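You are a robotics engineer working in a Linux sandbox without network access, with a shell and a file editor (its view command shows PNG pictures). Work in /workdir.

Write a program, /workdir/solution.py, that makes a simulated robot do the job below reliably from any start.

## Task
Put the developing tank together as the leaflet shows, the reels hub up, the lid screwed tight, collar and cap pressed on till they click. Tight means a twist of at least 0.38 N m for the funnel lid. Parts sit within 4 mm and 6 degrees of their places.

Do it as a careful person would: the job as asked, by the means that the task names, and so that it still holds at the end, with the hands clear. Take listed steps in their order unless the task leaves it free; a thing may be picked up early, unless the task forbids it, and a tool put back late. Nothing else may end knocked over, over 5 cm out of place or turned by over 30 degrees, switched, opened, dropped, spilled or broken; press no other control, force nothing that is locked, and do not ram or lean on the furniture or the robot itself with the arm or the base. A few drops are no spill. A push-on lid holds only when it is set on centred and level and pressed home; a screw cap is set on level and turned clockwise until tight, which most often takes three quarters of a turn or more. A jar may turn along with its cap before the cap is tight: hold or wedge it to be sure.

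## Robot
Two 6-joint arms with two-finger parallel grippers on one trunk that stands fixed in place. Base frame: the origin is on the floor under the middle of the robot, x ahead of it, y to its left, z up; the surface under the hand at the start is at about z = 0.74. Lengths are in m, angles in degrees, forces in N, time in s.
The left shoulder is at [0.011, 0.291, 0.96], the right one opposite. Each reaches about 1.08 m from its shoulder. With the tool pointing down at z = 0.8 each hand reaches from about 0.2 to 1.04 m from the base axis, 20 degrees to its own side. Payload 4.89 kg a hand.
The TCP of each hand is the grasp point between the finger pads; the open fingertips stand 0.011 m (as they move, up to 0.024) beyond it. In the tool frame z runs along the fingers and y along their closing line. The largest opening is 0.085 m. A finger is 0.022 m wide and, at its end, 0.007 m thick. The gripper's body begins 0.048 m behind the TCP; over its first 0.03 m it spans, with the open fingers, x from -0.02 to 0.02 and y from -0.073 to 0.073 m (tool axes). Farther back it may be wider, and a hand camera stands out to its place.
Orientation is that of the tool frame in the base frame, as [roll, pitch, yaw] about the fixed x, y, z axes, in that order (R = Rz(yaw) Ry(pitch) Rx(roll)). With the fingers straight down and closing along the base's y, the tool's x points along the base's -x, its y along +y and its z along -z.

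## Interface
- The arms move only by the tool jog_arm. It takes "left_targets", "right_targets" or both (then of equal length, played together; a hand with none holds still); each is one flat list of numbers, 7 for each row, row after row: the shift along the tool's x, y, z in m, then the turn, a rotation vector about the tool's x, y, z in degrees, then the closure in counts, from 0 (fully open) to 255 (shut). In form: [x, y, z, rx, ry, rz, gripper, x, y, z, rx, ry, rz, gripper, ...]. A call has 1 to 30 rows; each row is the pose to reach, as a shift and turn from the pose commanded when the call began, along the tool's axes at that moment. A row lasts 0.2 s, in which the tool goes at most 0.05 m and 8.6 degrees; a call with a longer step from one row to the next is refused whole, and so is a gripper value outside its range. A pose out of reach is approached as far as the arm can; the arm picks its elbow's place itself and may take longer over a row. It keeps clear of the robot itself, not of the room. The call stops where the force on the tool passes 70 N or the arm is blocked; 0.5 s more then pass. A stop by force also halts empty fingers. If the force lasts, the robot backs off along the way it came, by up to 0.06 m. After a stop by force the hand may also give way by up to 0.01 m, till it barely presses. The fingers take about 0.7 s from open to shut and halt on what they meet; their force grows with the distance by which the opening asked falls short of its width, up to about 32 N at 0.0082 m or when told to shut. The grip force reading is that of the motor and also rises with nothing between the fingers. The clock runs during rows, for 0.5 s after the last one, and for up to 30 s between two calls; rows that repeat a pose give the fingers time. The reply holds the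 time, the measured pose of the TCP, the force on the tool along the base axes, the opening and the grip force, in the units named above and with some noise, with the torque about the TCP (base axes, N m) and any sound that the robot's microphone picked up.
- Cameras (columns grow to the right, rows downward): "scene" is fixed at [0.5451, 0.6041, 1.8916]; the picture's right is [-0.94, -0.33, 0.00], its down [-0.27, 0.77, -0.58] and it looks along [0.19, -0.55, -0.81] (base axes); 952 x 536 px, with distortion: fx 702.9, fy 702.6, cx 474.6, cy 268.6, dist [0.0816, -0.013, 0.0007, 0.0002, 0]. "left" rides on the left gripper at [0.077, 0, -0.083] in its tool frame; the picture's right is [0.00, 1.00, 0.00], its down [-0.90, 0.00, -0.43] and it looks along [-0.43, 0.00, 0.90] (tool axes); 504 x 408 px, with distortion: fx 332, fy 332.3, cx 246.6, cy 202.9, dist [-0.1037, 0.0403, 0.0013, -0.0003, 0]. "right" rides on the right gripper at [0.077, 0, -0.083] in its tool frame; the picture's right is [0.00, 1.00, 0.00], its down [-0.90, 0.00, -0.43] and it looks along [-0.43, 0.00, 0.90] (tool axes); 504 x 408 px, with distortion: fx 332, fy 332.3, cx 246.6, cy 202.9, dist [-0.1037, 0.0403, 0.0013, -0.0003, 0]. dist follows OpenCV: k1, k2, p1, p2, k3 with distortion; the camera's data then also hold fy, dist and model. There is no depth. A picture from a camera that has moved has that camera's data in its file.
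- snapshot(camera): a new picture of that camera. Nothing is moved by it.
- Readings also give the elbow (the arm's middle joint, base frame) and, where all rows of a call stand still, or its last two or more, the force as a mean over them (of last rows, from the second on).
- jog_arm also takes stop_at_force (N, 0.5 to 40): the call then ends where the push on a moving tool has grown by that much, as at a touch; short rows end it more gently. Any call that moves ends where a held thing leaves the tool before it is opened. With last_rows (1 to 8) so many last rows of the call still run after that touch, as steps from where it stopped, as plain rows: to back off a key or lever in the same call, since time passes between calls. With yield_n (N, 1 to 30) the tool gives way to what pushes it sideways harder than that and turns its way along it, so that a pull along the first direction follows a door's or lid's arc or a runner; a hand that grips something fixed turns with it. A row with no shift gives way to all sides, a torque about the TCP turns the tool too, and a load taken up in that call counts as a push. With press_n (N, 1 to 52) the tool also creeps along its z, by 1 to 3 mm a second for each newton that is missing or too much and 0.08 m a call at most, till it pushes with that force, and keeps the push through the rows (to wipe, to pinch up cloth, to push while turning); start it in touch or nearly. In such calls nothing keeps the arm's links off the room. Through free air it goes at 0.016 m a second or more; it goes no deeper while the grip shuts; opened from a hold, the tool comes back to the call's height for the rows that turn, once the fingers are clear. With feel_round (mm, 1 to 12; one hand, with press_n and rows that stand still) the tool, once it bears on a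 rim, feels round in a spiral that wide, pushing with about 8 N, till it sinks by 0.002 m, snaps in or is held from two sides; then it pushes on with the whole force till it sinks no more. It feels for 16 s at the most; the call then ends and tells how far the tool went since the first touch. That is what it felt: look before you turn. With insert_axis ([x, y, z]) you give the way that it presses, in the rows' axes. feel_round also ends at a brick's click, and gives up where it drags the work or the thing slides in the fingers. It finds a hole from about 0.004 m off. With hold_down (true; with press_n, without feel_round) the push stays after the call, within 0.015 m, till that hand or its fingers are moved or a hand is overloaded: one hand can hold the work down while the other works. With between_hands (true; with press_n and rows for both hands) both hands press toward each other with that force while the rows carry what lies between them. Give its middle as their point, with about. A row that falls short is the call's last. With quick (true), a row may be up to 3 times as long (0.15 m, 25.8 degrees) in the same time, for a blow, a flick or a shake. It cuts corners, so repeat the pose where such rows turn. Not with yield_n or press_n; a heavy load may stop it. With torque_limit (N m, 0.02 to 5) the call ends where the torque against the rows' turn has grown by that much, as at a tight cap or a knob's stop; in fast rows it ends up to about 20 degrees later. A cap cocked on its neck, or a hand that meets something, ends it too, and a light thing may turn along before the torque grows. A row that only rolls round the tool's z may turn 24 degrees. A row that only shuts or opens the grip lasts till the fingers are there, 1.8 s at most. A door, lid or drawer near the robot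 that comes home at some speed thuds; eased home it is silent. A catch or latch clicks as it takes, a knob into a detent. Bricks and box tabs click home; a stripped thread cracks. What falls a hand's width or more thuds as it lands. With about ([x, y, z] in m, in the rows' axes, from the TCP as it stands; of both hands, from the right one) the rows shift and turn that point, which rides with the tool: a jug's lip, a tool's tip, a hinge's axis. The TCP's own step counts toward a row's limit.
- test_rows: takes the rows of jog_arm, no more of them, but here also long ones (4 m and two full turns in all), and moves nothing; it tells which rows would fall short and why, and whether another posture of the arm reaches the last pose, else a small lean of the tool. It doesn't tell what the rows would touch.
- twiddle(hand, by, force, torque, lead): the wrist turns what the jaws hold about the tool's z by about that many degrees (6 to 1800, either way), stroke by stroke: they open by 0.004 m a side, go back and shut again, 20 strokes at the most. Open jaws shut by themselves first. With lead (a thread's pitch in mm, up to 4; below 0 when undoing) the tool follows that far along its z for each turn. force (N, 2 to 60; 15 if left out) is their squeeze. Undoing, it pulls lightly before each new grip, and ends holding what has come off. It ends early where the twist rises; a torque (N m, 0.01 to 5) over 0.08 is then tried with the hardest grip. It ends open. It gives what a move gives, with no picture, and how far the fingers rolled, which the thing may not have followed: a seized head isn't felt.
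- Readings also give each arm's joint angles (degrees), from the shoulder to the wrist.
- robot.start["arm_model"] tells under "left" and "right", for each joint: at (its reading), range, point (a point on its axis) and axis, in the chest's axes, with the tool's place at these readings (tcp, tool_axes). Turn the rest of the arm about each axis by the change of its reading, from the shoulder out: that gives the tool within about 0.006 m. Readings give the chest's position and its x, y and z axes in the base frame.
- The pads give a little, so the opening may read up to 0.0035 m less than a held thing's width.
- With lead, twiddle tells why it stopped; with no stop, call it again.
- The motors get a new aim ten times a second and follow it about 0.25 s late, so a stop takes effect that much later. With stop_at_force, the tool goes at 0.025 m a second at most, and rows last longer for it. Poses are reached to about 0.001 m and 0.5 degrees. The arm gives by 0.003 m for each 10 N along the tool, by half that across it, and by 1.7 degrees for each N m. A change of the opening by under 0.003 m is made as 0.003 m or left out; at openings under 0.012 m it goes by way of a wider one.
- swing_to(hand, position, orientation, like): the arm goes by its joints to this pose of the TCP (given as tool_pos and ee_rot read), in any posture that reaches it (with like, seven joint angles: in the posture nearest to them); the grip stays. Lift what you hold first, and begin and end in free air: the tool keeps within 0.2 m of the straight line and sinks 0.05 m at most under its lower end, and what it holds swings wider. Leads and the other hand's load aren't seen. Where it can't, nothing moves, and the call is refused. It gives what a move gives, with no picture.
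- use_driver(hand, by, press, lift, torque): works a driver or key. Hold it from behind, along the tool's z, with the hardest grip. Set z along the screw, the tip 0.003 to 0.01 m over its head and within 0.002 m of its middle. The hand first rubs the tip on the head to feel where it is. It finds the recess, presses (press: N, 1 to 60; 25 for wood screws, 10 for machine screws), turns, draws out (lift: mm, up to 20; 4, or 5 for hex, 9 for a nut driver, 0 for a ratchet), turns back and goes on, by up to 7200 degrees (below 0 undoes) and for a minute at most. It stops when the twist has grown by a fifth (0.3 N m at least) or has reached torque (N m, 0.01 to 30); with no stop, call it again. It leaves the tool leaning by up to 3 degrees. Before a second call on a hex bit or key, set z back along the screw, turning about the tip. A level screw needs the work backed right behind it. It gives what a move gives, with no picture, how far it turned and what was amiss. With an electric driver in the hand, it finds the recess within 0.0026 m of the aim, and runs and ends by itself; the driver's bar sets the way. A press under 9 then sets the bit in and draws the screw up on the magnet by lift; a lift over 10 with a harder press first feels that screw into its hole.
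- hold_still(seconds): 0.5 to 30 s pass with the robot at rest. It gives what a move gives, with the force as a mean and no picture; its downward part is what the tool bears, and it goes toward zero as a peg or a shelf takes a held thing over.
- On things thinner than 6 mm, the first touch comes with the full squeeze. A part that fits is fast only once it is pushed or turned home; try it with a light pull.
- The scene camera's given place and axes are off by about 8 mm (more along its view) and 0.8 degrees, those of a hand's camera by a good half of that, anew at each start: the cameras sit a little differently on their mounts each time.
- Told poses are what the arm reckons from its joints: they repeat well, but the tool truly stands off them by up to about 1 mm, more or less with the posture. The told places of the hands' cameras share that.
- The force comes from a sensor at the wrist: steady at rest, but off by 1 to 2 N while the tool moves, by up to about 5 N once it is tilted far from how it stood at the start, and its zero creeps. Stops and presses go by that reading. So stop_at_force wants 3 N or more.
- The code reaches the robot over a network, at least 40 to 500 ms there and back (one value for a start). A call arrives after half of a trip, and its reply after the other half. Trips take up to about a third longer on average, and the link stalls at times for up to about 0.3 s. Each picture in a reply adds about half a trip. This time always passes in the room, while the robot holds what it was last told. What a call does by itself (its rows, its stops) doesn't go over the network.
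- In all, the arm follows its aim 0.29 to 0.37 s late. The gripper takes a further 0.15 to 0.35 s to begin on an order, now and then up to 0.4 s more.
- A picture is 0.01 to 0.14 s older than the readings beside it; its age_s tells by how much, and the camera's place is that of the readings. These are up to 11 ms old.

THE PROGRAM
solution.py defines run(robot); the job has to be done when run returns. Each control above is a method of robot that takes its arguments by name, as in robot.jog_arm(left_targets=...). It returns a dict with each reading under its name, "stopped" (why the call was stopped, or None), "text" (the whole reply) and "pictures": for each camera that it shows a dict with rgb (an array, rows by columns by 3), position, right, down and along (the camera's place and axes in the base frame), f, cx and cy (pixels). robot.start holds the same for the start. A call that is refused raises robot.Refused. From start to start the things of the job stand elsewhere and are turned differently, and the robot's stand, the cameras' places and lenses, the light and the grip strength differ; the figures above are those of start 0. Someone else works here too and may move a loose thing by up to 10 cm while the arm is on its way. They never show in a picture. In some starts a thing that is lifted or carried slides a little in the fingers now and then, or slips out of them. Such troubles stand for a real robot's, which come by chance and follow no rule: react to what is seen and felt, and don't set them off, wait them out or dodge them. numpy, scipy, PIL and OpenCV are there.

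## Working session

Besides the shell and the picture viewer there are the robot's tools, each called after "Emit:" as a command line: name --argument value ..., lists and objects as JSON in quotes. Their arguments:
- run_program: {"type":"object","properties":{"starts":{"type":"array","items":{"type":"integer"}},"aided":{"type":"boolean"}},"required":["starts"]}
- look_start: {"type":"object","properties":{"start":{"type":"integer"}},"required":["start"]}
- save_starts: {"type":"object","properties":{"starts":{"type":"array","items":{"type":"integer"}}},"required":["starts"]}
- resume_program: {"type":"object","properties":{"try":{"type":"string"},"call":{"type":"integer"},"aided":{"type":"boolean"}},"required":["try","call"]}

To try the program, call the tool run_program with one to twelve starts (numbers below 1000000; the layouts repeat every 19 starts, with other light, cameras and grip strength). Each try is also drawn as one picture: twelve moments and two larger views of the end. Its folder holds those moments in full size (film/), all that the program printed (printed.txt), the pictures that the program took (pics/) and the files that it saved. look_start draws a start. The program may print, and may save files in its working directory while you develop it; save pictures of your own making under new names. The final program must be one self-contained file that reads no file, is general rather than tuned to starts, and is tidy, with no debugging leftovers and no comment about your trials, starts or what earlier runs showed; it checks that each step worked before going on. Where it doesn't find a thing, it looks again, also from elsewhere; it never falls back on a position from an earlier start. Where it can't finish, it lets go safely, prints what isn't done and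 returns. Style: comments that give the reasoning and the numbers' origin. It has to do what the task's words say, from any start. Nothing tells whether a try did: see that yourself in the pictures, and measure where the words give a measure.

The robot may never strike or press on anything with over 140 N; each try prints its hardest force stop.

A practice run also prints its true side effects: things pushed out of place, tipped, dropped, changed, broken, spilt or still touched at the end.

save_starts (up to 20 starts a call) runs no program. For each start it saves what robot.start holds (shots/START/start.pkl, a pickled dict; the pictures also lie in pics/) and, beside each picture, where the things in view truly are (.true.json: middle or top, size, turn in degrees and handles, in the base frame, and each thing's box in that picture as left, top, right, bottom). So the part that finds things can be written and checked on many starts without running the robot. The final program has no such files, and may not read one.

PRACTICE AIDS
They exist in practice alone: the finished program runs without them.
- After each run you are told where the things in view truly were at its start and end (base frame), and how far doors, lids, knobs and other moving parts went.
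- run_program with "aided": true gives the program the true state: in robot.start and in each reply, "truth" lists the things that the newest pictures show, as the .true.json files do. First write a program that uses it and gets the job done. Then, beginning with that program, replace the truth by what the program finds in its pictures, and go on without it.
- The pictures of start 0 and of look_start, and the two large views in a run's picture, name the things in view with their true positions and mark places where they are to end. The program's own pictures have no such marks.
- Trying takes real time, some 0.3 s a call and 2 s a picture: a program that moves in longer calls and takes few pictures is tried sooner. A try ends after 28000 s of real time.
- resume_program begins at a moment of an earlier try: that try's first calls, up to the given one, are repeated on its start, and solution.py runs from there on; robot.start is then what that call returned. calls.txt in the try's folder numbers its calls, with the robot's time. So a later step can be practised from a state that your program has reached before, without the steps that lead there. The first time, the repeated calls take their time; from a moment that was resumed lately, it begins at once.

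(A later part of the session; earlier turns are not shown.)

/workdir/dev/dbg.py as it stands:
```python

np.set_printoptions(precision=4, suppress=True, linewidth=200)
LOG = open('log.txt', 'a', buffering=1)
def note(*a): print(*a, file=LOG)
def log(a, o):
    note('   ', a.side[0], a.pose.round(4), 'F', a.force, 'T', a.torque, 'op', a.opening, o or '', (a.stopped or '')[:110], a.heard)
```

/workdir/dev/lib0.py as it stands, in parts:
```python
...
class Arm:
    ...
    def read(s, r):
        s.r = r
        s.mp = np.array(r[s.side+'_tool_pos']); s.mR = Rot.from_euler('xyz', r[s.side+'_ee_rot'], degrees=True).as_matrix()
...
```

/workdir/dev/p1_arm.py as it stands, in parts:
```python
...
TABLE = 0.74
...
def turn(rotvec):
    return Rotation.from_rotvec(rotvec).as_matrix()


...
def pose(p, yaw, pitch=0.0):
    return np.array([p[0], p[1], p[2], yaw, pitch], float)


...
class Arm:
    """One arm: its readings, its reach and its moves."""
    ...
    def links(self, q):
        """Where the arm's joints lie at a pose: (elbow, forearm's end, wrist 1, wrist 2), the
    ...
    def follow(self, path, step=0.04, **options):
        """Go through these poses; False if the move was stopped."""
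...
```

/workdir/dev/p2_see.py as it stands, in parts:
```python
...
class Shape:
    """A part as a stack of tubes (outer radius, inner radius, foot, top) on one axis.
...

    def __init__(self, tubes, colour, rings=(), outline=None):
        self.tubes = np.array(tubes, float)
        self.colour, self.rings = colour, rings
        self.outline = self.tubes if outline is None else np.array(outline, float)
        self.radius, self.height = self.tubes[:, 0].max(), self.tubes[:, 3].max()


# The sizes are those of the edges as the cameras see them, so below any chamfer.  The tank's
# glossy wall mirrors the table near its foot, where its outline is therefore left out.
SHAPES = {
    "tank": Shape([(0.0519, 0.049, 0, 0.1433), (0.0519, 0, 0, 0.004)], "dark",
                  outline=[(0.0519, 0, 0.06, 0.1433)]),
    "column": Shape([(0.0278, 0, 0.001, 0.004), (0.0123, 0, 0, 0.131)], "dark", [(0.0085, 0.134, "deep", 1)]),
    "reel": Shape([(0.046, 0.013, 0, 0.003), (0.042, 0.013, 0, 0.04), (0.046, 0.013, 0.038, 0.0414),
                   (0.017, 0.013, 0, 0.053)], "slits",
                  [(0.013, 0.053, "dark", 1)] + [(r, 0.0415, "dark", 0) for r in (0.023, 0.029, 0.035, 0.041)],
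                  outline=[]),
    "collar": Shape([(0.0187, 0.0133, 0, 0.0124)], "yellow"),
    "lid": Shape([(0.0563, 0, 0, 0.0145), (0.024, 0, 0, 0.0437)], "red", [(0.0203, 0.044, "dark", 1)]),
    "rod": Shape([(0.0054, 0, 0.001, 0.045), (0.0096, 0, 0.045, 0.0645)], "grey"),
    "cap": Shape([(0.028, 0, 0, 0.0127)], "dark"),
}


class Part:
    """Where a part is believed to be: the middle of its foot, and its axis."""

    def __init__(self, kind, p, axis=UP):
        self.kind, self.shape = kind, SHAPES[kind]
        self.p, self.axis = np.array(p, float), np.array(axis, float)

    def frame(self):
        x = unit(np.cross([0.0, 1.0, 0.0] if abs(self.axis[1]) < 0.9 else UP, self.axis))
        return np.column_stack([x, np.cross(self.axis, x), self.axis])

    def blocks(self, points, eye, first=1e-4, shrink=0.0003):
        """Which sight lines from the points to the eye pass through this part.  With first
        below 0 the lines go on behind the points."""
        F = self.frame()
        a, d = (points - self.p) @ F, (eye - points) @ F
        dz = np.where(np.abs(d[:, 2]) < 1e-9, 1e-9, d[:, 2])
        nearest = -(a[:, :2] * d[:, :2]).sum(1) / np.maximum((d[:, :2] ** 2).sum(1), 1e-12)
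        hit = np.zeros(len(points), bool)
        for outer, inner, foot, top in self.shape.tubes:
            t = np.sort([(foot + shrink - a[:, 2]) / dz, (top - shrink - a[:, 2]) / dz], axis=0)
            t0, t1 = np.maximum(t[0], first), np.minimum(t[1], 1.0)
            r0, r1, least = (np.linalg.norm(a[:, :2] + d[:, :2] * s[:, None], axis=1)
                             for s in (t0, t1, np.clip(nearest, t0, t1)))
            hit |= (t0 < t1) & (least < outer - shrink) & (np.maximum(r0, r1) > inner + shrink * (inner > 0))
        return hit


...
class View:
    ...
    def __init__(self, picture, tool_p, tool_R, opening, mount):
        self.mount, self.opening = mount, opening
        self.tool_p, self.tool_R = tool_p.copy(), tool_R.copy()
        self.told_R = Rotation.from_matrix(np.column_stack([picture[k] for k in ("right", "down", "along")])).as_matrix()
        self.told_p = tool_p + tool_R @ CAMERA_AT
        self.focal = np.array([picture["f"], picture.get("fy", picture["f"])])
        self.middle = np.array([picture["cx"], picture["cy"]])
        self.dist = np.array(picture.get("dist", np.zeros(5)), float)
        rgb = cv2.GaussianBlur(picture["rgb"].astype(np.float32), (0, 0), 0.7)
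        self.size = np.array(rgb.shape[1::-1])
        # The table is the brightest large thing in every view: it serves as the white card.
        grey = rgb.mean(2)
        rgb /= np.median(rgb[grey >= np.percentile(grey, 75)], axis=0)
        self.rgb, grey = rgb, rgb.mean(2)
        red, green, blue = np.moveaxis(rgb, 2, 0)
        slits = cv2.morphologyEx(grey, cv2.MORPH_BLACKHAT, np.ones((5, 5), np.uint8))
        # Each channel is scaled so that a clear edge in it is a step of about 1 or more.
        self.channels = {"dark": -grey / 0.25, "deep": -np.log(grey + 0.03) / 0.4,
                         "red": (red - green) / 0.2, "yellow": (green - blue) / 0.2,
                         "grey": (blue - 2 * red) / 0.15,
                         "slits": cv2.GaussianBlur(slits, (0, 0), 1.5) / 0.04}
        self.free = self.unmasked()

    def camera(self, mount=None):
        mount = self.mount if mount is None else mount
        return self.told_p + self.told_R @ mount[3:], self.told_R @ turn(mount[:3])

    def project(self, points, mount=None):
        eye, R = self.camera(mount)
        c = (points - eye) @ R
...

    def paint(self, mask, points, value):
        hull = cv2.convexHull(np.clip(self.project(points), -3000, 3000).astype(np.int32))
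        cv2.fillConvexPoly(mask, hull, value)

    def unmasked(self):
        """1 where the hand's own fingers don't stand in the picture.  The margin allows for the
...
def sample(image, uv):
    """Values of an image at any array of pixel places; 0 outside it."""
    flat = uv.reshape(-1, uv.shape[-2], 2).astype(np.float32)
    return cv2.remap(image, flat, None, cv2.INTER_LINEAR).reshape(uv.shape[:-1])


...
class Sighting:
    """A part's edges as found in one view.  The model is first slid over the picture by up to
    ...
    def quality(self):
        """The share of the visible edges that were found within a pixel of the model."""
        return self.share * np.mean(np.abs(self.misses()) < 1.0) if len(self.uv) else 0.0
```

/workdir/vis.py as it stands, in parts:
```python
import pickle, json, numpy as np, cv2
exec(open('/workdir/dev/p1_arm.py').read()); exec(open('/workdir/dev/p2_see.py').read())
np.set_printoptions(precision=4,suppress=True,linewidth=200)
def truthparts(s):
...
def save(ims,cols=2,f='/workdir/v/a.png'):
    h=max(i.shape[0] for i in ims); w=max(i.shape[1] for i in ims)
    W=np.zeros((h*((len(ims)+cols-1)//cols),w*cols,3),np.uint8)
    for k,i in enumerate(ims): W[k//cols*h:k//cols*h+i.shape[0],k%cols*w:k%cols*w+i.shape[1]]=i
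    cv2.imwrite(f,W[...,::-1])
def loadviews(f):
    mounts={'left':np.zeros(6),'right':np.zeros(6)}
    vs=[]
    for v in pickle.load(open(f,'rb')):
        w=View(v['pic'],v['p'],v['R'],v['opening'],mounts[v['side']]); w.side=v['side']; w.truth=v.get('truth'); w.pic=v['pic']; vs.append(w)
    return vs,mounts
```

View /workdir/v/a.png

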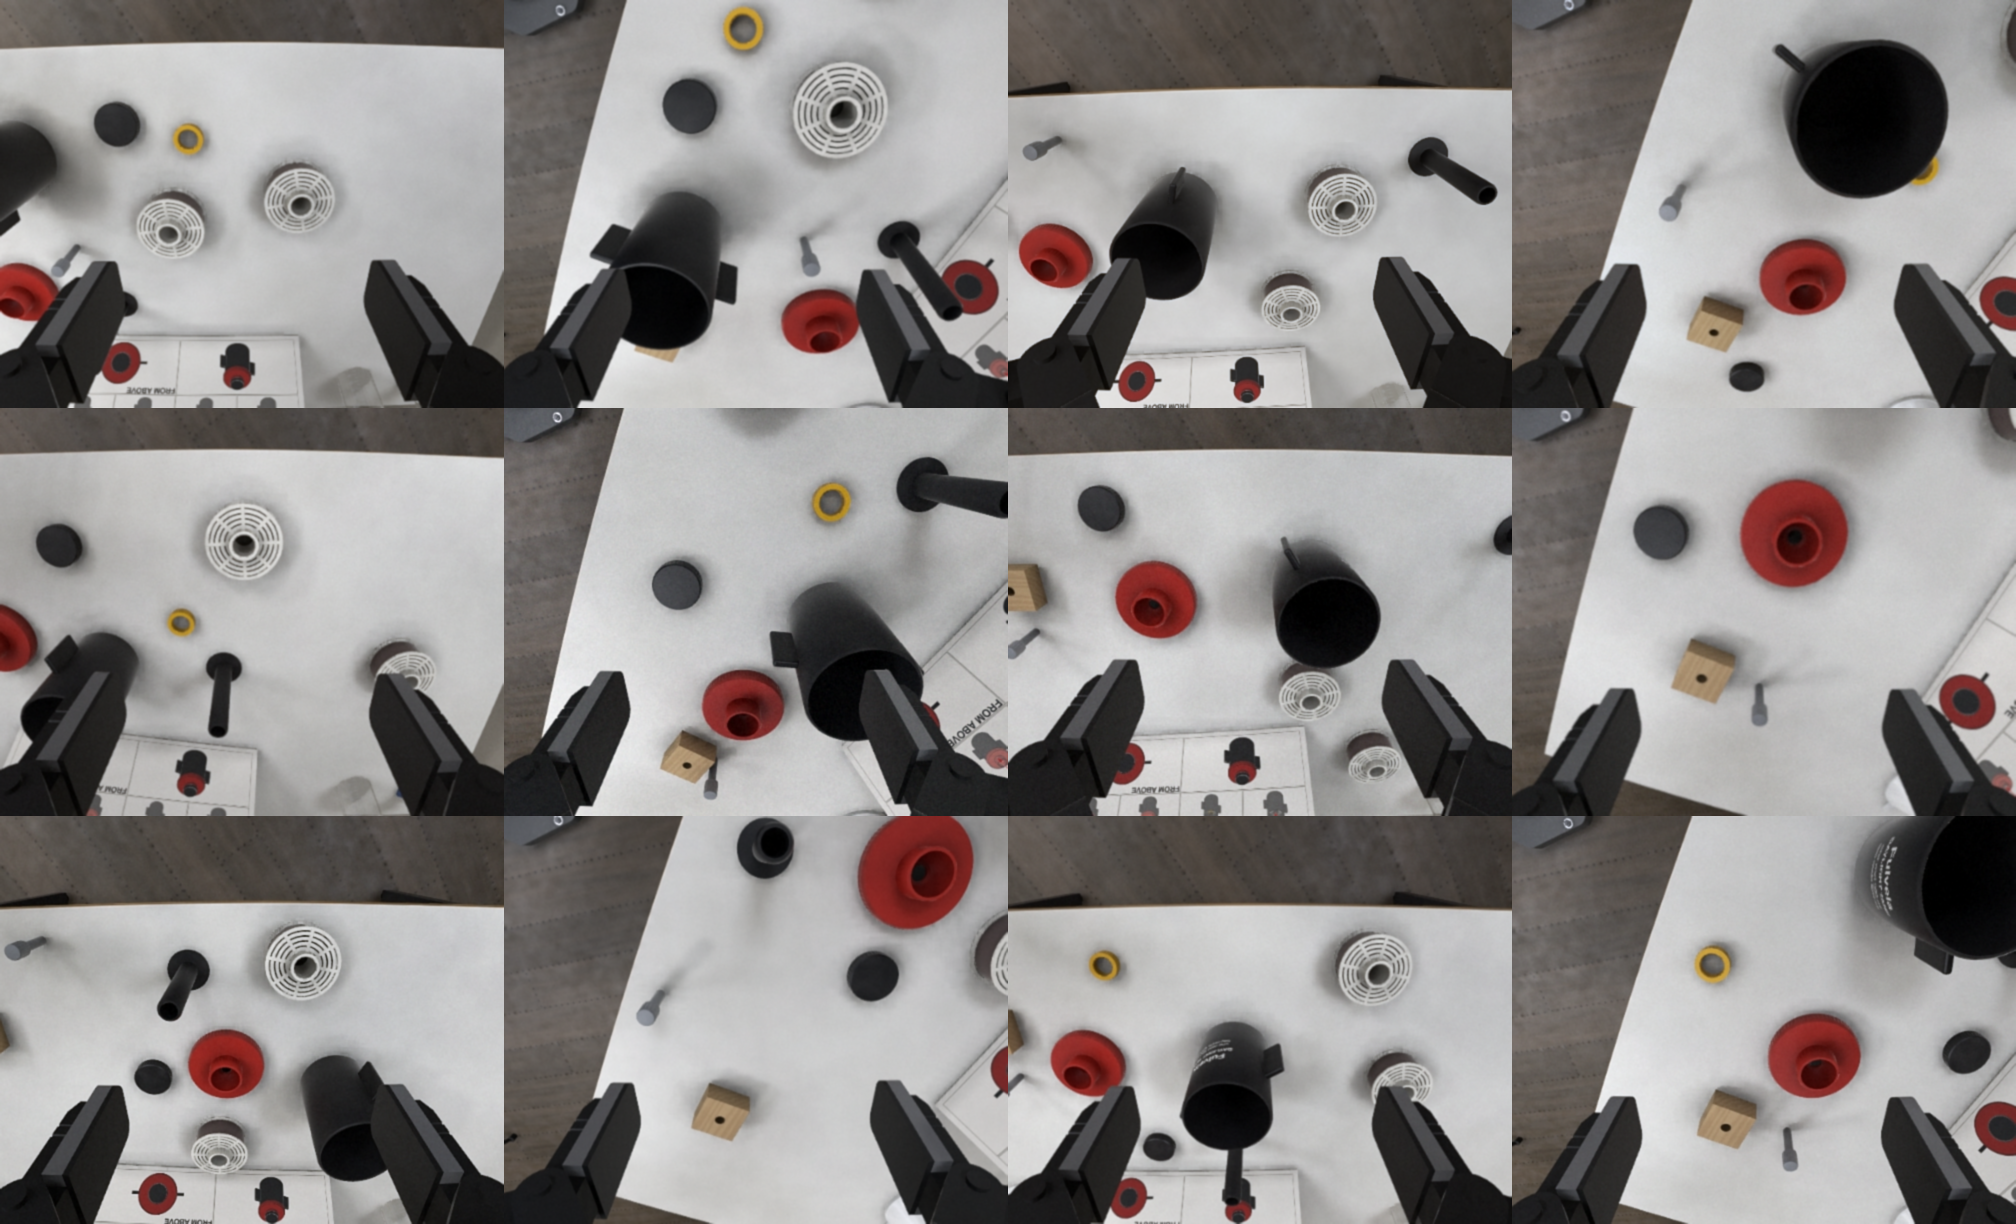

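```bash
cd /workdir; cat > t5.py <<'E'
from vis import *
class Fake: start=pickle.load(open('shots/0/start.pkl','rb'))
for s in range(19):
    st=pickle.load(open(f'shots/{s}/start.pkl','rb')); Fake.start=st
    a=Arm(Fake,'left'); b=Arm(Fake,'right'); print(s,a.base,b.base,a.pose,b.pose,a.upper.round(4),a.fore.round(4),a.hand.round(4),a.wrist.round(4),a.offset.round(4))
for q in [(.66,.42,1.10,0,0),(.66,.12,1.10,0,0),(.86,.06,1.05,135,-25),(.92,.38,1.05,150,-25),(.86,.1,1.05,-180,-25),(.80,.25,1.0,-90,0),(.76,.06,1.02,65,0),(.9,.4,1.07,-150,-25)]:
    l=a.links(np.array(q,float)); print(q,l[1].round(3),l[2].round(0),l[0].round(2).tolist())
E
python3 t5.py | cut -c1-200
```

```text
0 [0.0599 0.42   0.9599] [ 0.0599 -0.42    0.9599] [ 0.5532  0.0898  1.0392 -0.     -0.    ] [ 0.6056 -0.4074  1.0847  0.     -0.    ] 0.425 0.392 0.2421 0.1 0.134
1 [0.06   0.4201 0.96  ] [ 0.06   -0.4199  0.96  ] [ 0.5824  0.1552  1.127  -0.     -0.    ] [ 0.5098 -0.332   1.1345  0.     -0.    ] 0.4249 0.392 0.242 0.0999 0.134
2 [0.06   0.4201 0.96  ] [ 0.06   -0.4199  0.96  ] [ 0.6632  0.3493  1.0617  0.0998 -0.1   ] [ 0.549  -0.1146  1.1345 -0.     -0.    ] 0.425 0.392 0.242 0.1 0.134
3 [0.0601 0.4201 0.9599] [ 0.0601 -0.4199  0.9599] [ 0.5346  0.1692  1.1129 -0.     -0.    ] [ 0.6389 -0.3728  1.1379 -0.     -0.    ] 0.425 0.3921 0.2421 0.1001 0.134
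4 [0.0601 0.4201 0.9601] [ 0.0601 -0.4199  0.9601] [ 0.6042  0.2792  1.0952  0.1003 -0.1   ] [ 0.6471 -0.3076  1.069   0.     -0.1   ] 0.425 0.392 0.2421 0.1 0.134
5 [0.06   0.4199 0.9599] [ 0.06   -0.4201  0.9599] [ 0.5296  0.1836  1.1206 -0.     -0.    ] [ 0.5094 -0.3045  1.0565 -0.0002 -0.1   ] 0.425 0.392 0.242 0.0999 0.134
6 [0.0599 0.42   0.9599] [ 0.0599 -0.42    0.9599] [ 0.473   0.0396  1.1338 -0.     -0.    ] [ 0.4811 -0.3891  1.1292  0.      0.    ] 0.425 0.3921 0.2421 0.0999 0.134
7 [0.06   0.4199 0.9599] [ 0.06   -0.4201  0.9599] [ 0.6128  0.2263  1.084  -0.1    -0.1   ] [ 0.6105 -0.3308  1.0736 -0.1    -0.    ] 0.425 0.392 0.2421 0.1 0.134
8 [0.06   0.4199 0.96  ] [ 0.06   -0.4201  0.96  ] [ 0.5894  0.1848  1.1184 -0.1     0.1   ] [ 0.575  -0.2993  1.1105 -0.1     0.    ] 0.425 0.392 0.242 0.1 0.134
9 [0.0599 0.4202 0.9601] [ 0.0599 -0.4198  0.9601] [ 0.5785  0.3513  1.0824 -0.     -0.    ] [ 0.5892 -0.1558  1.0357 -0.     -0.    ] 0.425 0.392 0.242 0.0999 0.134
10 [0.0599 0.42   0.96  ] [ 0.0599 -0.42    0.96  ] [ 0.6203  0.244   1.0938 -0.     -0.1   ] [ 0.5017 -0.2493  1.0496 -0.      0.    ] 0.425 0.3919 0.242 0.0999 0.134
11 [0.06   0.4199 0.96  ] [ 0.06   -0.4201  0.96  ] [ 0.5187  0.2127  1.1206 -0.1    -0.    ] [ 0.5342 -0.1702  1.1436  0.     -0.    ] 0.425 0.392 0.2421 0.1 0.134
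12 [0.0601 0.42   0.9601] [ 0.0601 -0.42    0.9601] [ 0.5315  0.1773  1.1277 -0.     -0.    ] [ 0.5544 -0.3592  1.0998 -0.     -0.    ] 0.425 0.392 0.242 0.0999 0.134
13 [0.0599 0.4201 0.96  ] [ 0.0599 -0.4199  0.96  ] [ 0.5204  0.3047  1.0889 -0.1     0.    ] [ 0.6474 -0.2627  1.1076 -0.1    -0.    ] 0.425 0.3921 0.242 0.1 0.134
14 [0.0601 0.42   0.9601] [ 0.0601 -0.42    0.9601] [ 0.532   0.1764  1.0784  0.     -0.    ] [ 0.6252 -0.4022  1.0529  0.     -0.    ] 0.425 0.3919 0.2421 0.0999 0.134
15 [0.0601 0.4202 0.9599] [ 0.0601 -0.4198  0.9599] [ 0.5189  0.2115  1.1126 -0.1    -0.    ] [ 0.6148 -0.2134  1.0957  0.     -0.    ] 0.425 0.3921 0.2421 0.1 0.134
16 [0.0599 0.4201 0.9602] [ 0.0599 -0.4199  0.9602] [ 0.5976  0.2122  1.0651 -0.1    -0.1   ] [ 0.5728 -0.2242  1.0974 -0.0998  0.1   ] 0.425 0.3919 0.2421 0.1 0.134
17 [0.0599 0.4202 0.96  ] [ 0.0599 -0.4198  0.96  ] [ 0.59    0.4161  1.1409 -0.     -0.    ] [ 0.5257 -0.1935  1.0897  0.     -0.    ] 0.425 0.392 0.2421 0.1 0.134
18 [0.06   0.42   0.9602] [ 0.06   -0.42    0.9602] [ 0.577   0.2004  1.0682 -0.0003  0.2   ] [ 0.5617 -0.2771  1.1166 -0.1    -0.    ] 0.425 0.3921 0.242 0.0999 0.134
(0.66, 0.42, 1.1, 0, 0) 0.755 -13.0 [[0.15, 0.44, 1.37], [0.53, 0.53, 1.34], [0.56, 0.4, 1.34], [0.66, 0.42, 1.34]]
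(0.66, 0.12, 1.1, 0, 0) 0.827 15.0 [[0.22, 0.38, 1.35], [0.6, 0.28, 1.34], [0.56, 0.15, 1.34], [0.66, 0.12, 1.34]]
(0.86, 0.06, 1.05, 135, -25) 0.894 149.0 [[0.34, 0.36, 1.27], [0.72, 0.28, 1.23], [0.7, 0.15, 1.23], [0.79, 0.13, 1.27]]
(0.92, 0.38, 1.05, 150, -25) 0.882 142.0 [[0.33, 0.47, 1.28], [0.71, 0.55, 1.24], [0.74, 0.41, 1.24], [0.83, 0.43, 1.27]]
(0.86, 0.1, 1.05, -180, -25) 0.877 -167.0 [[0.33, 0.35, 1.28], [0.7, 0.25, 1.23], [0.67, 0.12, 1.23], [0.76, 0.1, 1.27]]
(0.8, 0.25, 1.0, -90, 0) 0.864 -87.0 [[0.32, 0.41, 1.3], [0.71, 0.39, 1.24], [0.7, 0.25, 1.24], [0.8, 0.25, 1.24]]
(0.76, 0.06, 1.02, 65, 0) 0.906 82.0 [[0.33, 0.34, 1.28], [0.7, 0.22, 1.26], [0.66, 0.09, 1.26], [0.76, 0.06, 1.26]]
(0.9, 0.4, 1.07, -150, -25) 0.872 -157.0 [[0.32, 0.44, 1.3], [0.71, 0.47, 1.25], [0.72, 0.34, 1.25], [0.81, 0.35, 1.29]]
```

```bash
cd /workdir; cat > dev/e12.py <<'E'
import pickle
def run(robot):
    arms=[Arm(robot,'left'),Arm(robot,'right')]
    for a in arms: a.follow([pose((.55,a.sign*.55,1.1),0)])
    out=[]
    for a in arms:
        s=a.sign
        for x,y,z,yaw,pitch in ((.68,.42,1.10,0,0),(.92,.40,1.07,150,-25),(.88,.10,1.07,135,-25),(.68,.12,1.10,0,0),(.80,.25,1.0,-90,0)):
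            q=pose((x,s*y,z),s*yaw,pitch)
            a.follow([q])
            r=robot.snapshot(camera=a.side)
            out.append(dict(side=a.side,pic=r['pictures'][a.side],p=a.p,R=a.R,opening=a.opening,truth=r.get('truth')))
        a.follow([pose((.55,a.sign*.55,1.1),0)])
    pickle.dump(out,open('views.pkl','wb'))
E
cat dev/p1_arm.py dev/dbg.py dev/e12.py > solution.py
```

```text
(no output)
```

Emit:
run_program --starts '[0,3,4,5,6,8,9,11,12,15,17,18]' --aided true

```text
start 0: the program ran to its end; ended at 51 s after 24 calls; force stops 0; side effects: none; picture: runs/013_start0/film.png
truly, at the start (base frame, m): developing tank middle [0.739, -0.211, 0.813], turned 2.0 degrees; centre column middle [0.999, -0.111, 0.807], turned -41.0 degrees; film reel middle [0.832, -0.001, 0.767], turned -129.0 degrees; film reel middle [0.791, 0.171, 0.767], turned 11.0 degrees; stirring rod middle [0.885, -0.162, 0.773], turned 125.0 degrees; reel collar middle [0.715, 0.027, 0.746], turned 151.0 degrees; funnel lid middle [0.973, -0.274, 0.762], turned 17.0 degrees; tank cap middle [0.695, -0.064, 0.748], turned -34.0 degrees; rod holder middle [0.77, -0.39, 0.755], turned -90.0 degrees
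truly, at the end (base frame, m): developing tank middle [0.739, -0.211, 0.813], turned 2.0 degrees; centre column middle [0.999, -0.111, 0.807], turned -41.0 degrees; film reel middle [0.832, -0.001, 0.767], turned -129.0 degrees; film reel middle [0.791, 0.171, 0.767], turned 11.0 degrees; stirring rod middle [0.885, -0.162, 0.773], turned 125.0 degrees; reel collar middle [0.715, 0.027, 0.746], turned 151.0 degrees; funnel lid middle [0.973, -0.274, 0.762], turned 17.0 degrees; tank cap middle [0.695, -0.064, 0.748], turned -34.0 degrees; rod holder middle [0.77, -0.39, 0.755], turned -90.0 degrees

start 3: the program ran to its end; ended at 46 s after 24 calls; force stops 0; side effects: none; picture: runs/013_start3/film.png
truly, at the start (base frame, m): developing tank middle [0.796, -0.108, 0.813], turned 82.0 degrees; centre column middle [0.943, -0.044, 0.807], turned 136.0 degrees; film reel middle [0.905, 0.332, 0.767], turned 106.0 degrees; film reel middle [0.878, 0.107, 0.767], turned 171.0 degrees; stirring rod middle [0.665, -0.312, 0.773], turned -98.0 degrees; reel collar middle [0.749, -0.282, 0.746], turned 41.0 degrees; funnel lid middle [0.911, -0.359, 0.762], turned -26.0 degrees; tank cap middle [0.672, -0.046, 0.748], turned 175.0 degrees; rod holder middle [0.77, -0.39, 0.755], turned -90.0 degrees
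truly, at the end (base frame, m): developing tank middle [0.796, -0.108, 0.813], turned 82.0 degrees; centre column middle [0.943, -0.044, 0.807], turned 136.0 degrees; film reel middle [0.905, 0.332, 0.767], turned 106.0 degrees; film reel middle [0.878, 0.107, 0.767], turned 171.0 degrees; stirring rod middle [0.665, -0.312, 0.773], turned -98.0 degrees; reel collar middle [0.749, -0.282, 0.746], turned 41.0 degrees; funnel lid middle [0.911, -0.359, 0.762], turned -26.0 degrees; tank cap middle [0.672, -0.046, 0.748], turned 175.0 degrees; rod holder middle [0.77, -0.39, 0.755], turned -90.0 degrees

start 4: the program ran to its end; ended at 49 s after 24 calls; force stops 0; side effects: none; picture: runs/013_start4/film.png
truly, at the start (base frame, m): developing tank middle [0.81, -0.008, 0.813], turned -13.0 degrees; centre column middle [0.741, 0.339, 0.807], turned -42.0 degrees; film reel middle [0.797, 0.214, 0.767], turned 92.0 degrees; film reel middle [0.974, 0.151, 0.767], turned 20.0 degrees; stirring rod middle [0.708, -0.171, 0.773], turned 61.0 degrees; reel collar middle [0.943, -0.029, 0.746], turned 120.0 degrees; funnel lid middle [0.895, -0.222, 0.762], turned 17.0 degrees; tank cap middle [0.91, -0.434, 0.748], turned 95.0 degrees; rod holder middle [0.82, -0.34, 0.755], turned -90.0 degrees
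truly, at the end (base frame, m): developing tank middle [0.81, -0.008, 0.813], turned -13.0 degrees; centre column middle [0.741, 0.339, 0.807], turned -42.0 degrees; film reel middle [0.797, 0.214, 0.767], turned 92.0 degrees; film reel middle [0.974, 0.151, 0.767], turned 20.0 degrees; stirring rod middle [0.708, -0.171, 0.773], turned 61.0 degrees; reel collar middle [0.943, -0.029, 0.746], turned 120.0 degrees; funnel lid middle [0.895, -0.222, 0.762], turned 17.0 degrees; tank cap middle [0.91, -0.434, 0.748], turned 95.0 degrees

start 5: the program ran to its end; ended at 56 s after 24 calls; force stops 0; side effects: none; picture: runs/013_start5/film.png
truly, at the start (base frame, m): developing tank middle [0.765, 0.022, 0.813], turned -169.0 degrees; centre column middle [0.971, -0.128, 0.807], turned -175.0 degrees; film reel middle [0.906, 0.343, 0.767], turned 57.0 degrees; film reel middle [0.687, 0.276, 0.767], turned 11.0 degrees; stirring rod middle [0.945, -0.401, 0.773], turned 32.0 degrees; reel collar middle [0.984, 0.02, 0.746], turned 136.0 degrees; funnel lid middle [0.803, -0.163, 0.762], turned -60.0 degrees; tank cap middle [0.675, -0.186, 0.748], turned 165.0 degrees; rod holder middle [0.77, -0.39, 0.755], turned -90.0 degrees
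truly, at the end (base frame, m): developing tank middle [0.765, 0.022, 0.813], turned -169.0 degrees; centre column middle [0.971, -0.128, 0.807], turned -175.0 degrees; film reel middle [0.906, 0.343, 0.767], turned 57.0 degrees; film reel middle [0.687, 0.276, 0.767], turned 11.0 degrees; stirring rod middle [0.945, -0.401, 0.773], turned 32.0 degrees; reel collar middle [0.984, 0.02, 0.746], turned 136.0 degrees; funnel lid middle [0.803, -0.163, 0.762], turned -60.0 degrees; tank cap middle [0.675, -0.186, 0.748], turned 165.0 degrees; rod holder middle [0.77, -0.39, 0.755], turned -90.0 degrees

start 6: the program ran to its end; ended at 57 s after 24 calls; force stops 0; side effects: none; picture: runs/013_start6/film.png
truly, at the start (base frame, m): developing tank middle [0.733, -0.117, 0.813], turned 173.0 degrees; centre column middle [0.891, 0.158, 0.807], turned 56.0 degrees; film reel middle [0.952, -0.059, 0.767], turned -112.0 degrees; film reel middle [0.867, 0.316, 0.767], turned 64.0 degrees; stirring rod middle [0.661, -0.337, 0.773], turned 3.0 degrees; reel collar middle [0.738, 0.134, 0.746], turned 46.0 degrees; funnel lid middle [0.888, -0.265, 0.762], turned 9.0 degrees; tank cap middle [0.694, -0.237, 0.748], turned 83.0 degrees
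truly, at the end (base frame, m): developing tank middle [0.733, -0.117, 0.813], turned 173.0 degrees; centre column middle [0.891, 0.158, 0.807], turned 56.0 degrees; film reel middle [0.952, -0.059, 0.767], turned -112.0 degrees; film reel middle [0.867, 0.316, 0.767], turned 64.0 degrees; stirring rod middle [0.661, -0.337, 0.773], turned 3.0 degrees; reel collar middle [0.738, 0.134, 0.746], turned 46.0 degrees; funnel lid middle [0.888, -0.265, 0.762], turned 9.0 degrees; tank cap middle [0.694, -0.237, 0.748], turned 83.0 degrees

start 8: the program ran to its end; ended at 55 s after 24 calls; force stops 0; side effects: none; picture: runs/013_start8/film.png
truly, at the start (base frame, m): developing tank middle [0.709, -0.057, 0.813], turned -87.0 degrees; centre column middle [0.912, 0.2, 0.807], turned 88.0 degrees; film reel middle [0.859, 0.402, 0.767], turned -164.0 degrees; film reel middle [0.871, 0.075, 0.767], turned 89.0 degrees; stirring rod middle [0.824, -0.223, 0.773], turned -169.0 degrees; reel collar middle [0.803, 0.297, 0.746], turned -38.0 degrees; funnel lid middle [0.912, -0.124, 0.762], turned 15.0 degrees; tank cap middle [0.665, 0.133, 0.748], turned -72.0 degrees; rod holder middle [0.77, -0.29, 0.755], turned -90.0 degrees
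truly, at the end (base frame, m): developing tank middle [0.709, -0.057, 0.813], turned -87.0 degrees; centre column middle [0.912, 0.2, 0.807], turned 88.0 degrees; film reel middle [0.859, 0.402, 0.767], turned -164.0 degrees; film reel middle [0.871, 0.075, 0.767], turned 89.0 degrees; stirring rod middle [0.824, -0.223, 0.773], turned -169.0 degrees; reel collar middle [0.803, 0.297, 0.746], turned -38.0 degrees; funnel lid middle [0.912, -0.124, 0.762], turned 15.0 degrees; tank cap middle [0.665, 0.133, 0.748], turned -72.0 degrees

start 9: the program ran to its end; ended at 50 s after 24 calls; force stops 0; side effects: none; picture: runs/013_start9/film.png
truly, at the start (base frame, m): developing tank middle [0.878, 0.212, 0.813], turned 13.0 degrees; centre column middle [0.666, 0.13, 0.807], turned 142.0 degrees; film reel middle [0.896, 0.488, 0.767], turned -24.0 degrees; film reel middle [0.726, 0.48, 0.767], turned -144.0 degrees; stirring rod middle [0.805, 0.062, 0.773], turned 82.0 degrees; reel collar middle [0.908, 0.378, 0.746], turned 97.0 degrees; funnel lid middle [0.885, -0.078, 0.762], turned 91.0 degrees; tank cap middle [0.719, 0.016, 0.748], turned 168.0 degrees; rod holder middle [0.77, -0.19, 0.755], turned -90.0 degrees
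truly, at the end (base frame, m): developing tank middle [0.878, 0.212, 0.813], turned 13.0 degrees; centre column middle [0.666, 0.13, 0.807], turned 142.0 degrees; film reel middle [0.896, 0.488, 0.767], turned -24.0 degrees; film reel middle [0.726, 0.48, 0.767], turned -144.0 degrees; stirring rod middle [0.805, 0.062, 0.773], turned 82.0 degrees; reel collar middle [0.908, 0.378, 0.746], turned 97.0 degrees; funnel lid middle [0.885, -0.078, 0.762], turned 91.0 degrees; tank cap middle [0.719, 0.016, 0.748], turned 168.0 degrees

start 11: the program ran to its end; ended at 51 s after 24 calls; force stops 0; side effects: none; picture: runs/013_start11/film.png
truly, at the start (base frame, m): developing tank middle [0.798, 0.107, 0.813], turned 113.0 degrees; centre column middle [0.668, 0.019, 0.807], turned -152.0 degrees; film reel middle [0.986, 0.438, 0.767], turned -167.0 degrees; film reel middle [0.774, 0.371, 0.767], turned -94.0 degrees; stirring rod middle [0.907, -0.281, 0.773], turned 159.0 degrees; reel collar middle [0.661, -0.089, 0.746], turned 44.0 degrees; funnel lid middle [0.873, -0.158, 0.762], turned 73.0 degrees; tank cap middle [0.698, -0.196, 0.748], turned 163.0 degrees
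truly, at the end (base frame, m): developing tank middle [0.798, 0.107, 0.813], turned 113.0 degrees; centre column middle [0.668, 0.019, 0.807], turned -152.0 degrees; film reel middle [0.986, 0.438, 0.767], turned -167.0 degrees; film reel middle [0.774, 0.371, 0.767], turned -94.0 degrees; stirring rod middle [0.907, -0.281, 0.773], turned 159.0 degrees; reel collar middle [0.661, -0.089, 0.746], turned 44.0 degrees; funnel lid middle [0.873, -0.158, 0.762], turned 73.0 degrees; tank cap middle [0.698, -0.196, 0.748], turned 163.0 degrees

start 12: the program ran to its end; ended at 51 s after 24 calls; force stops 0; side effects: none; picture: runs/013_start12/film.png
truly, at the start (base frame, m): developing tank middle [0.897, -0.117, 0.813], turned 19.0 degrees; centre column middle [0.908, 0.066, 0.807], turned 50.0 degrees; film reel middle [0.901, 0.336, 0.767], turned 144.0 degrees; film reel middle [0.703, 0.097, 0.767], turned 137.0 degrees; stirring rod middle [0.86, -0.4, 0.773], turned 45.0 degrees; reel collar middle [0.827, 0.008, 0.746], turned -20.0 degrees; funnel lid middle [0.855, -0.278, 0.762], turned -75.0 degrees; tank cap middle [0.713, -0.147, 0.748], turned -32.0 degrees; rod holder middle [0.819, -0.398, 0.755], turned -99.0 degrees
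truly, at the end (base frame, m): developing tank middle [0.897, -0.117, 0.813], turned 19.0 degrees; centre column middle [0.908, 0.066, 0.807], turned 50.0 degrees; film reel middle [0.901, 0.336, 0.767], turned 144.0 degrees; film reel middle [0.703, 0.097, 0.767], turned 137.0 degrees; stirring rod middle [0.86, -0.4, 0.773], turned 45.0 degrees; reel collar middle [0.827, 0.008, 0.746], turned -20.0 degrees; funnel lid middle [0.855, -0.278, 0.762], turned -75.0 degrees; tank cap middle [0.713, -0.147, 0.748], turned -32.0 degrees

start 15: the program ran to its end; ended at 49 s after 24 calls; force stops 0; side effects: none; picture: runs/013_start15/film.png
truly, at the start (base frame, m): developing tank middle [0.76, 0.169, 0.813], turned -148.0 degrees; centre column middle [0.696, 0.447, 0.807], turned 49.0 degrees; film reel middle [1.088, 0.304, 0.767], turned -55.0 degrees; film reel middle [0.936, 0.178, 0.767], turned -119.0 degrees; stirring rod middle [0.847, -0.241, 0.773], turned -12.0 degrees; reel collar middle [0.956, 0.337, 0.746], turned -105.0 degrees; funnel lid middle [0.794, -0.043, 0.762], turned -116.0 degrees; tank cap middle [0.666, -0.099, 0.748], turned 104.0 degrees; rod holder middle [0.77, -0.24, 0.755], turned -90.0 degrees
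truly, at the end (base frame, m): developing tank middle [0.76, 0.169, 0.813], turned -148.0 degrees; centre column middle [0.696, 0.447, 0.807], turned 49.0 degrees; film reel middle [1.088, 0.304, 0.767], turned -55.0 degrees; film reel middle [0.936, 0.178, 0.767], turned -119.0 degrees; stirring rod middle [0.847, -0.241, 0.773], turned -12.0 degrees; reel collar middle [0.956, 0.337, 0.746], turned -105.0 degrees; funnel lid middle [0.794, -0.043, 0.762], turned -116.0 degrees; tank cap middle [0.666, -0.099, 0.748], turned 104.0 degrees

start 17: the program ran to its end; ended at 44 s after 24 calls; force stops 0; side effects: none; picture: runs/013_start17/film.png
truly, at the start (base frame, m): developing tank middle [0.92, 0.239, 0.813], turned 153.0 degrees; centre column middle [0.735, 0.026, 0.807], turned 168.0 degrees; film reel middle [0.717, 0.171, 0.767], turned -56.0 degrees; film reel middle [1.033, 0.058, 0.767], turned -91.0 degrees; stirring rod middle [0.69, -0.164, 0.773], turned -32.0 degrees; reel collar middle [1.009, 0.359, 0.746], turned 15.0 degrees; funnel lid middle [0.881, 0.072, 0.762], turned -6.0 degrees; tank cap middle [0.903, -0.04, 0.748], turned -92.0 degrees
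truly, at the end (base frame, m): developing tank middle [0.92, 0.239, 0.813], turned 153.0 degrees; centre column middle [0.735, 0.026, 0.807], turned 168.0 degrees; film reel middle [0.717, 0.171, 0.767], turned -56.0 degrees; film reel middle [1.033, 0.058, 0.767], turned -91.0 degrees; stirring rod middle [0.69, -0.164, 0.773], turned -32.0 degrees; reel collar middle [1.009, 0.359, 0.746], turned 15.0 degrees; funnel lid middle [0.881, 0.072, 0.762], turned -6.0 degrees; tank cap middle [0.903, -0.04, 0.748], turned -92.0 degrees

start 18: the program ran to its end; ended at 50 s after 24 calls; force stops 0; side effects: none; picture: runs/013_start18/film.png
truly, at the start (base frame, m): developing tank middle [0.861, 0.069, 0.813], turned -60.0 degrees; centre column middle [1.025, 0.068, 0.807], turned -19.0 degrees; film reel middle [0.903, 0.319, 0.767], turned 143.0 degrees; film reel middle [0.723, 0.249, 0.767], turned 35.0 degrees; stirring rod middle [0.908, -0.284, 0.773], turned 48.0 degrees; reel collar middle [0.724, -0.102, 0.746], turned 48.0 degrees; funnel lid middle [0.881, -0.159, 0.762], turned 34.0 degrees; tank cap middle [1.056, -0.07, 0.748], turned -118.0 degrees; rod holder middle [0.82, -0.29, 0.755], turned -90.0 degrees
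truly, at the end (base frame, m): developing tank middle [0.861, 0.069, 0.813], turned -60.0 degrees; centre column middle [1.025, 0.068, 0.807], turned -19.0 degrees; film reel middle [0.903, 0.319, 0.767], turned 143.0 degrees; film reel middle [0.723, 0.249, 0.767], turned 35.0 degrees; stirring rod middle [0.908, -0.284, 0.773], turned 48.0 degrees; reel collar middle [0.724, -0.102, 0.746], turned 48.0 degrees; funnel lid middle [0.881, -0.159, 0.762], turned 34.0 degrees; tank cap middle [1.056, -0.07, 0.748], turned -118.0 degrees
```

```bash
cd /workdir; cat > dev/p2b_find.py <<'E'


# ----------------------------------------------------------------------- fitting and finding

LEVEL = np.eye(3)[:2]
PITCH = 0.004
GRID = np.stack(np.meshgrid(np.arange(0.56, 1.22, PITCH), np.arange(-0.66, 0.66, PITCH), indexing="ij"), -1)


def grid_at(z):
    return np.dstack([GRID, np.full(GRID.shape[:2], z)])


def adjust(part, sightings, shifts=LEVEL, turns=()):
    """Shift the part along these directions, and turn it about these axes through its top, till
    the model meets the edges found.  Edges over half a pixel off count less and less."""
    if sum(len(s.uv) for s in sightings) < 8:
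        return
    top, axis, n = part.p + part.shape.height * part.axis, part.axis, len(shifts)

    def misses(x):
        part.axis = turn(x[n:] @ np.array(turns) * 20) @ axis if len(turns) else axis
        part.p = top + x[:n] @ np.array(shifts) - part.shape.height * part.axis
        return np.concatenate([s.misses(part) for s in sightings] + [x / 0.01])

    misses(least_squares(misses, np.zeros(n + len(turns)), loss="cauchy", f_scale=0.5, x_scale=1e-3).x)


def sight(part, view, others=(), within=0.004, shifts=LEVEL, turns=(), **features):
    """Fit a copy of the part to one view, from up to `within` metres off."""
    trial = Part(part.kind, part.p, part.axis)
    pixels = within * view.focal[0] / np.linalg.norm(view.camera()[0] - part.p - part.shape.height * part.axis)
    for slide, window in ((pixels, 3.0), (0, 2.0)):
        seen = Sighting(trial, view, others, slide, window, **features)
        adjust(trial, [seen], shifts, turns)
    return seen


def confirm(part, views, others, within):
    """The sightings that bear out a part at about this place, and their weight less that of the
    views which should show it and don't.  A true part has some 70 % of its edges in place, the
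    best chance match about 35 %."""
    seen = [sight(part, v, others, within) for v in views if v.shows(part)]
    good = [s for s in seen if s.shown > 0.25 and s.quality() > 0.5]
    return good, sum(s.shown * (s.quality() - 0.5) for s in seen)


def disc(radius):
    reach = int(np.ceil(radius / PITCH))
    cells = np.clip(radius / PITCH + 0.5 - np.hypot(*np.mgrid[-reach:reach + 1, -reach:reach + 1]), 0, 1)
    return cells.astype(np.float32)


def likely_places(kind, views, slack):
    """Score every place on the table.  A part's top and foot are level discs, so each picture is
    laid onto these heights, where they must be filled with the part's colour, while a band round
    the top is largely free of it.  slack allows for cameras that disagree."""
    shape = SHAPES[kind]
    total, weight = np.zeros(GRID.shape[:2]), np.full(GRID.shape[:2], 0.5)
    for view in views:
        fills, shown = [], []
        for radius, z in shape.discs:
            uv = view.project(grid_at(TABLE + z))
            free = sample(view.free, uv)
            coloured = sample(view.tints[shape.colour], uv) * free
            inner = disc(radius - 0.001)
            band = disc(radius + 0.014) - np.pad(disc(radius + 0.002), 3)
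            (fill, seen), (beside, _) = ((cv2.filter2D(coloured, -1, k) / (cv2.filter2D(free, -1, k) + 0.05 * k.sum()),
                                          cv2.filter2D(free, -1, k) / k.sum()) for k in (inner, band))
            fills.append(fill - 0.7 * beside)
            shown.append(seen)
        seen = np.clip(2 * np.min(shown, axis=0) - 0.7, 0, 1)
        score = np.clip(np.min(fills, axis=0), 0, 1) * seen
        total += cv2.dilate(score, (disc(slack) > 0.5).astype(np.uint8))
        weight += seen
    return cv2.GaussianBlur(total / weight, (0, 0), 1.0)


def find(kind, views, others, slack=0.002, near=None):
    """The part of this kind that the views bear out best, with its sightings, or None.  The other
    parts' places are left out; near limits the search to 13 cm round a place."""
    score = likely_places(kind, views, slack)
    for other in others:
        score[np.linalg.norm(GRID - other.p[:2], axis=2) < 0.8 * (other.shape.radius + SHAPES[kind].radius)] = 0
    if near is not None:
        score[np.linalg.norm(GRID - near[:2], axis=2) > 0.13] = 0
    best, least, floor = None, 0.1, max(0.08, 0.4 * score.max())
    for _ in range(5):
        if score.max() < floor:
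            break
        place = GRID[np.unravel_index(score.argmax(), score.shape)]
        score[np.linalg.norm(GRID - place, axis=2) < 0.015] = 0
        part = Part(kind, [*place, TABLE])
        good, weight = confirm(part, views, others, slack + 0.006)
        if good and weight > least:
            part.p = np.median([s.part.p for s in good], axis=0)
            best, least = (part, good), weight
    return best


def calibrate(found, mounts):
    """Solve for the cameras' mounts and the parts' places together (found: parts with their
    sightings).  The mounts are known to about 0.6 degrees and 5 mm."""
    def misses(x):
        for mount, value in zip(mounts, x.reshape(-1)[:6 * len(mounts)].reshape(-1, 6)):
            mount[:] = value
        for (part, _), place in zip(found, x[6 * len(mounts):].reshape(-1, 2)):
            part.p[:2] = place
        prior = [mount / np.repeat([0.01, 0.005], 3) for mount in mounts]
        return np.concatenate([s.misses(part) for part, seen in found for s in seen] + prior)

    start = np.concatenate(list(mounts) + [part.p[:2] for part, _ in found])
    misses(least_squares(misses, start, loss="soft_l1", f_scale=0.5, x_scale=1e-3, max_nfev=20).x)
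E
python3 - <<'E'
s=open('/workdir/dev/p2_see.py').read()
s=s.replace('''        self.radius, self.height = self.tubes[:, 0].max(), self.tubes[:, 3].max()
''','''        self.radius, self.height = self.tubes[:, 0].max(), self.tubes[:, 3].max()
        self.discs = discs
''').replace("def __init__(self, tubes, colour, rings=(), outline=None):","def __init__(self, tubes, colour, discs, rings=(), outline=None):")
i=s.index('SHAPES = {'); j=s.index('class Part:')
s=s[:i]+'''SHAPES = {
    "tank": Shape([(0.0519, 0.049, 0, 0.1433), (0.0519, 0, 0, 0.004)], "dark", [(0.052, 0.143), (0.052, 0.03)],
                  outline=[(0.0519, 0, 0.06, 0.1433)]),
    "column": Shape([(0.0278, 0, 0.001, 0.004), (0.0123, 0, 0, 0.131)], "dark", [(0.028, 0.003), (0.012, 0.1)],
                    [(0.0085, 0.134, "deep", 1)]),
    "reel": Shape([(0.046, 0.013, 0, 0.003), (0.042, 0.013, 0, 0.04), (0.046, 0.013, 0.038, 0.0414),
                   (0.017, 0.013, 0, 0.053)], "slits", [(0.044, 0.0415)],
                  [(0.013, 0.053, "dark", 1)] + [(r, 0.0415, "dark", 0) for r in (0.023, 0.029, 0.035, 0.041)],
                  outline=[]),
    "collar": Shape([(0.0187, 0.0133, 0, 0.0124)], "yellow", [(0.019, 0.008)]),
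    "lid": Shape([(0.0563, 0, 0, 0.0145), (0.024, 0, 0, 0.0437)], "red", [(0.056, 0.01)],
                 [(0.0203, 0.044, "dark", 1)]),
    "rod": Shape([(0.0054, 0, 0.001, 0.045), (0.0096, 0, 0.045, 0.0645)], "grey", [(0.0096, 0.056), (0.0054, 0.02)]),
    "cap": Shape([(0.028, 0, 0, 0.0127)], "dark", [(0.028, 0.008)]),
}


'''+s[j:]
i=s.index('        slits = cv2.morph'); j=s.index('        self.free = self.unmasked()')
s=s[:i]+'''        # Each channel is scaled so that a clear edge in it is a step of about 1 or more.
        self.channels = {"dark": -grey / 0.25, "deep": -np.log(grey + 0.03) / 0.4,
                         "red": (red - green) / 0.2, "yellow": (green - blue) / 0.2,
                         "grey": (blue - 2 * red) / 0.15}
        slits = cv2.morphologyEx(grey, cv2.MORPH_BLACKHAT, np.ones((5, 5), np.uint8))
        # How surely a pixel has each part's colour, from 0 to 1.
        light = grey + 0.05
        tints = {"dark": (0.5 - grey) / 0.2, "red": ((red - green) / light - 0.4) / 0.3,
                 "yellow": ((green - blue) / light - 0.35) / 0.2,
                 "grey": np.minimum.reduce([((blue - red) / light - 0.01) / 0.04, (0.85 - grey) / 0.1, (grey - 0.2) / 0.1]),
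                 "slits": (cv2.GaussianBlur(slits, (0, 0), 2.0) - 0.008) / 0.02}
        self.tints = {name: np.clip(tint, 0, 1) for name, tint in tints.items()}
'''+s[j:]
s=s.replace('''    def paint(self''','''    def shows(self, part):
        uv = self.project(part.p + part.axis * part.shape.height / 2)
        return bool((uv > -20).all() and (uv < self.size + 20).all())

    def paint(self''')
open('/workdir/dev/p2_see.py','w').write(s)
s=open('/workdir/vis.py').read()
s=s.replace("np.set_printoptions","exec(open('/workdir/dev/p2b_find.py').read())\nnp.set_printoptions",1)
open('/workdir/vis.py','w').write(s)
E
cat > t4.py <<'E'
from vis import *
ims=[]
for s,k in ((0,7),(12,8),(15,1),(18,7)):
    vs,m=loadviews(f'runs/013_start{s}/views.pkl'); v=vs[k]
    ims.append((np.clip(v.rgb*.8,0,1)*255).astype(np.uint8))
    t=v.tints
    ims.append((np.dstack([t['red'],t['yellow'],t['dark']])*255).astype(np.uint8))
    ims.append((np.dstack([t['slits'],t['grey'],t['grey']])*255).astype(np.uint8))
save(ims,3)
E
python3 t4.py
```

```text
(no output)
```

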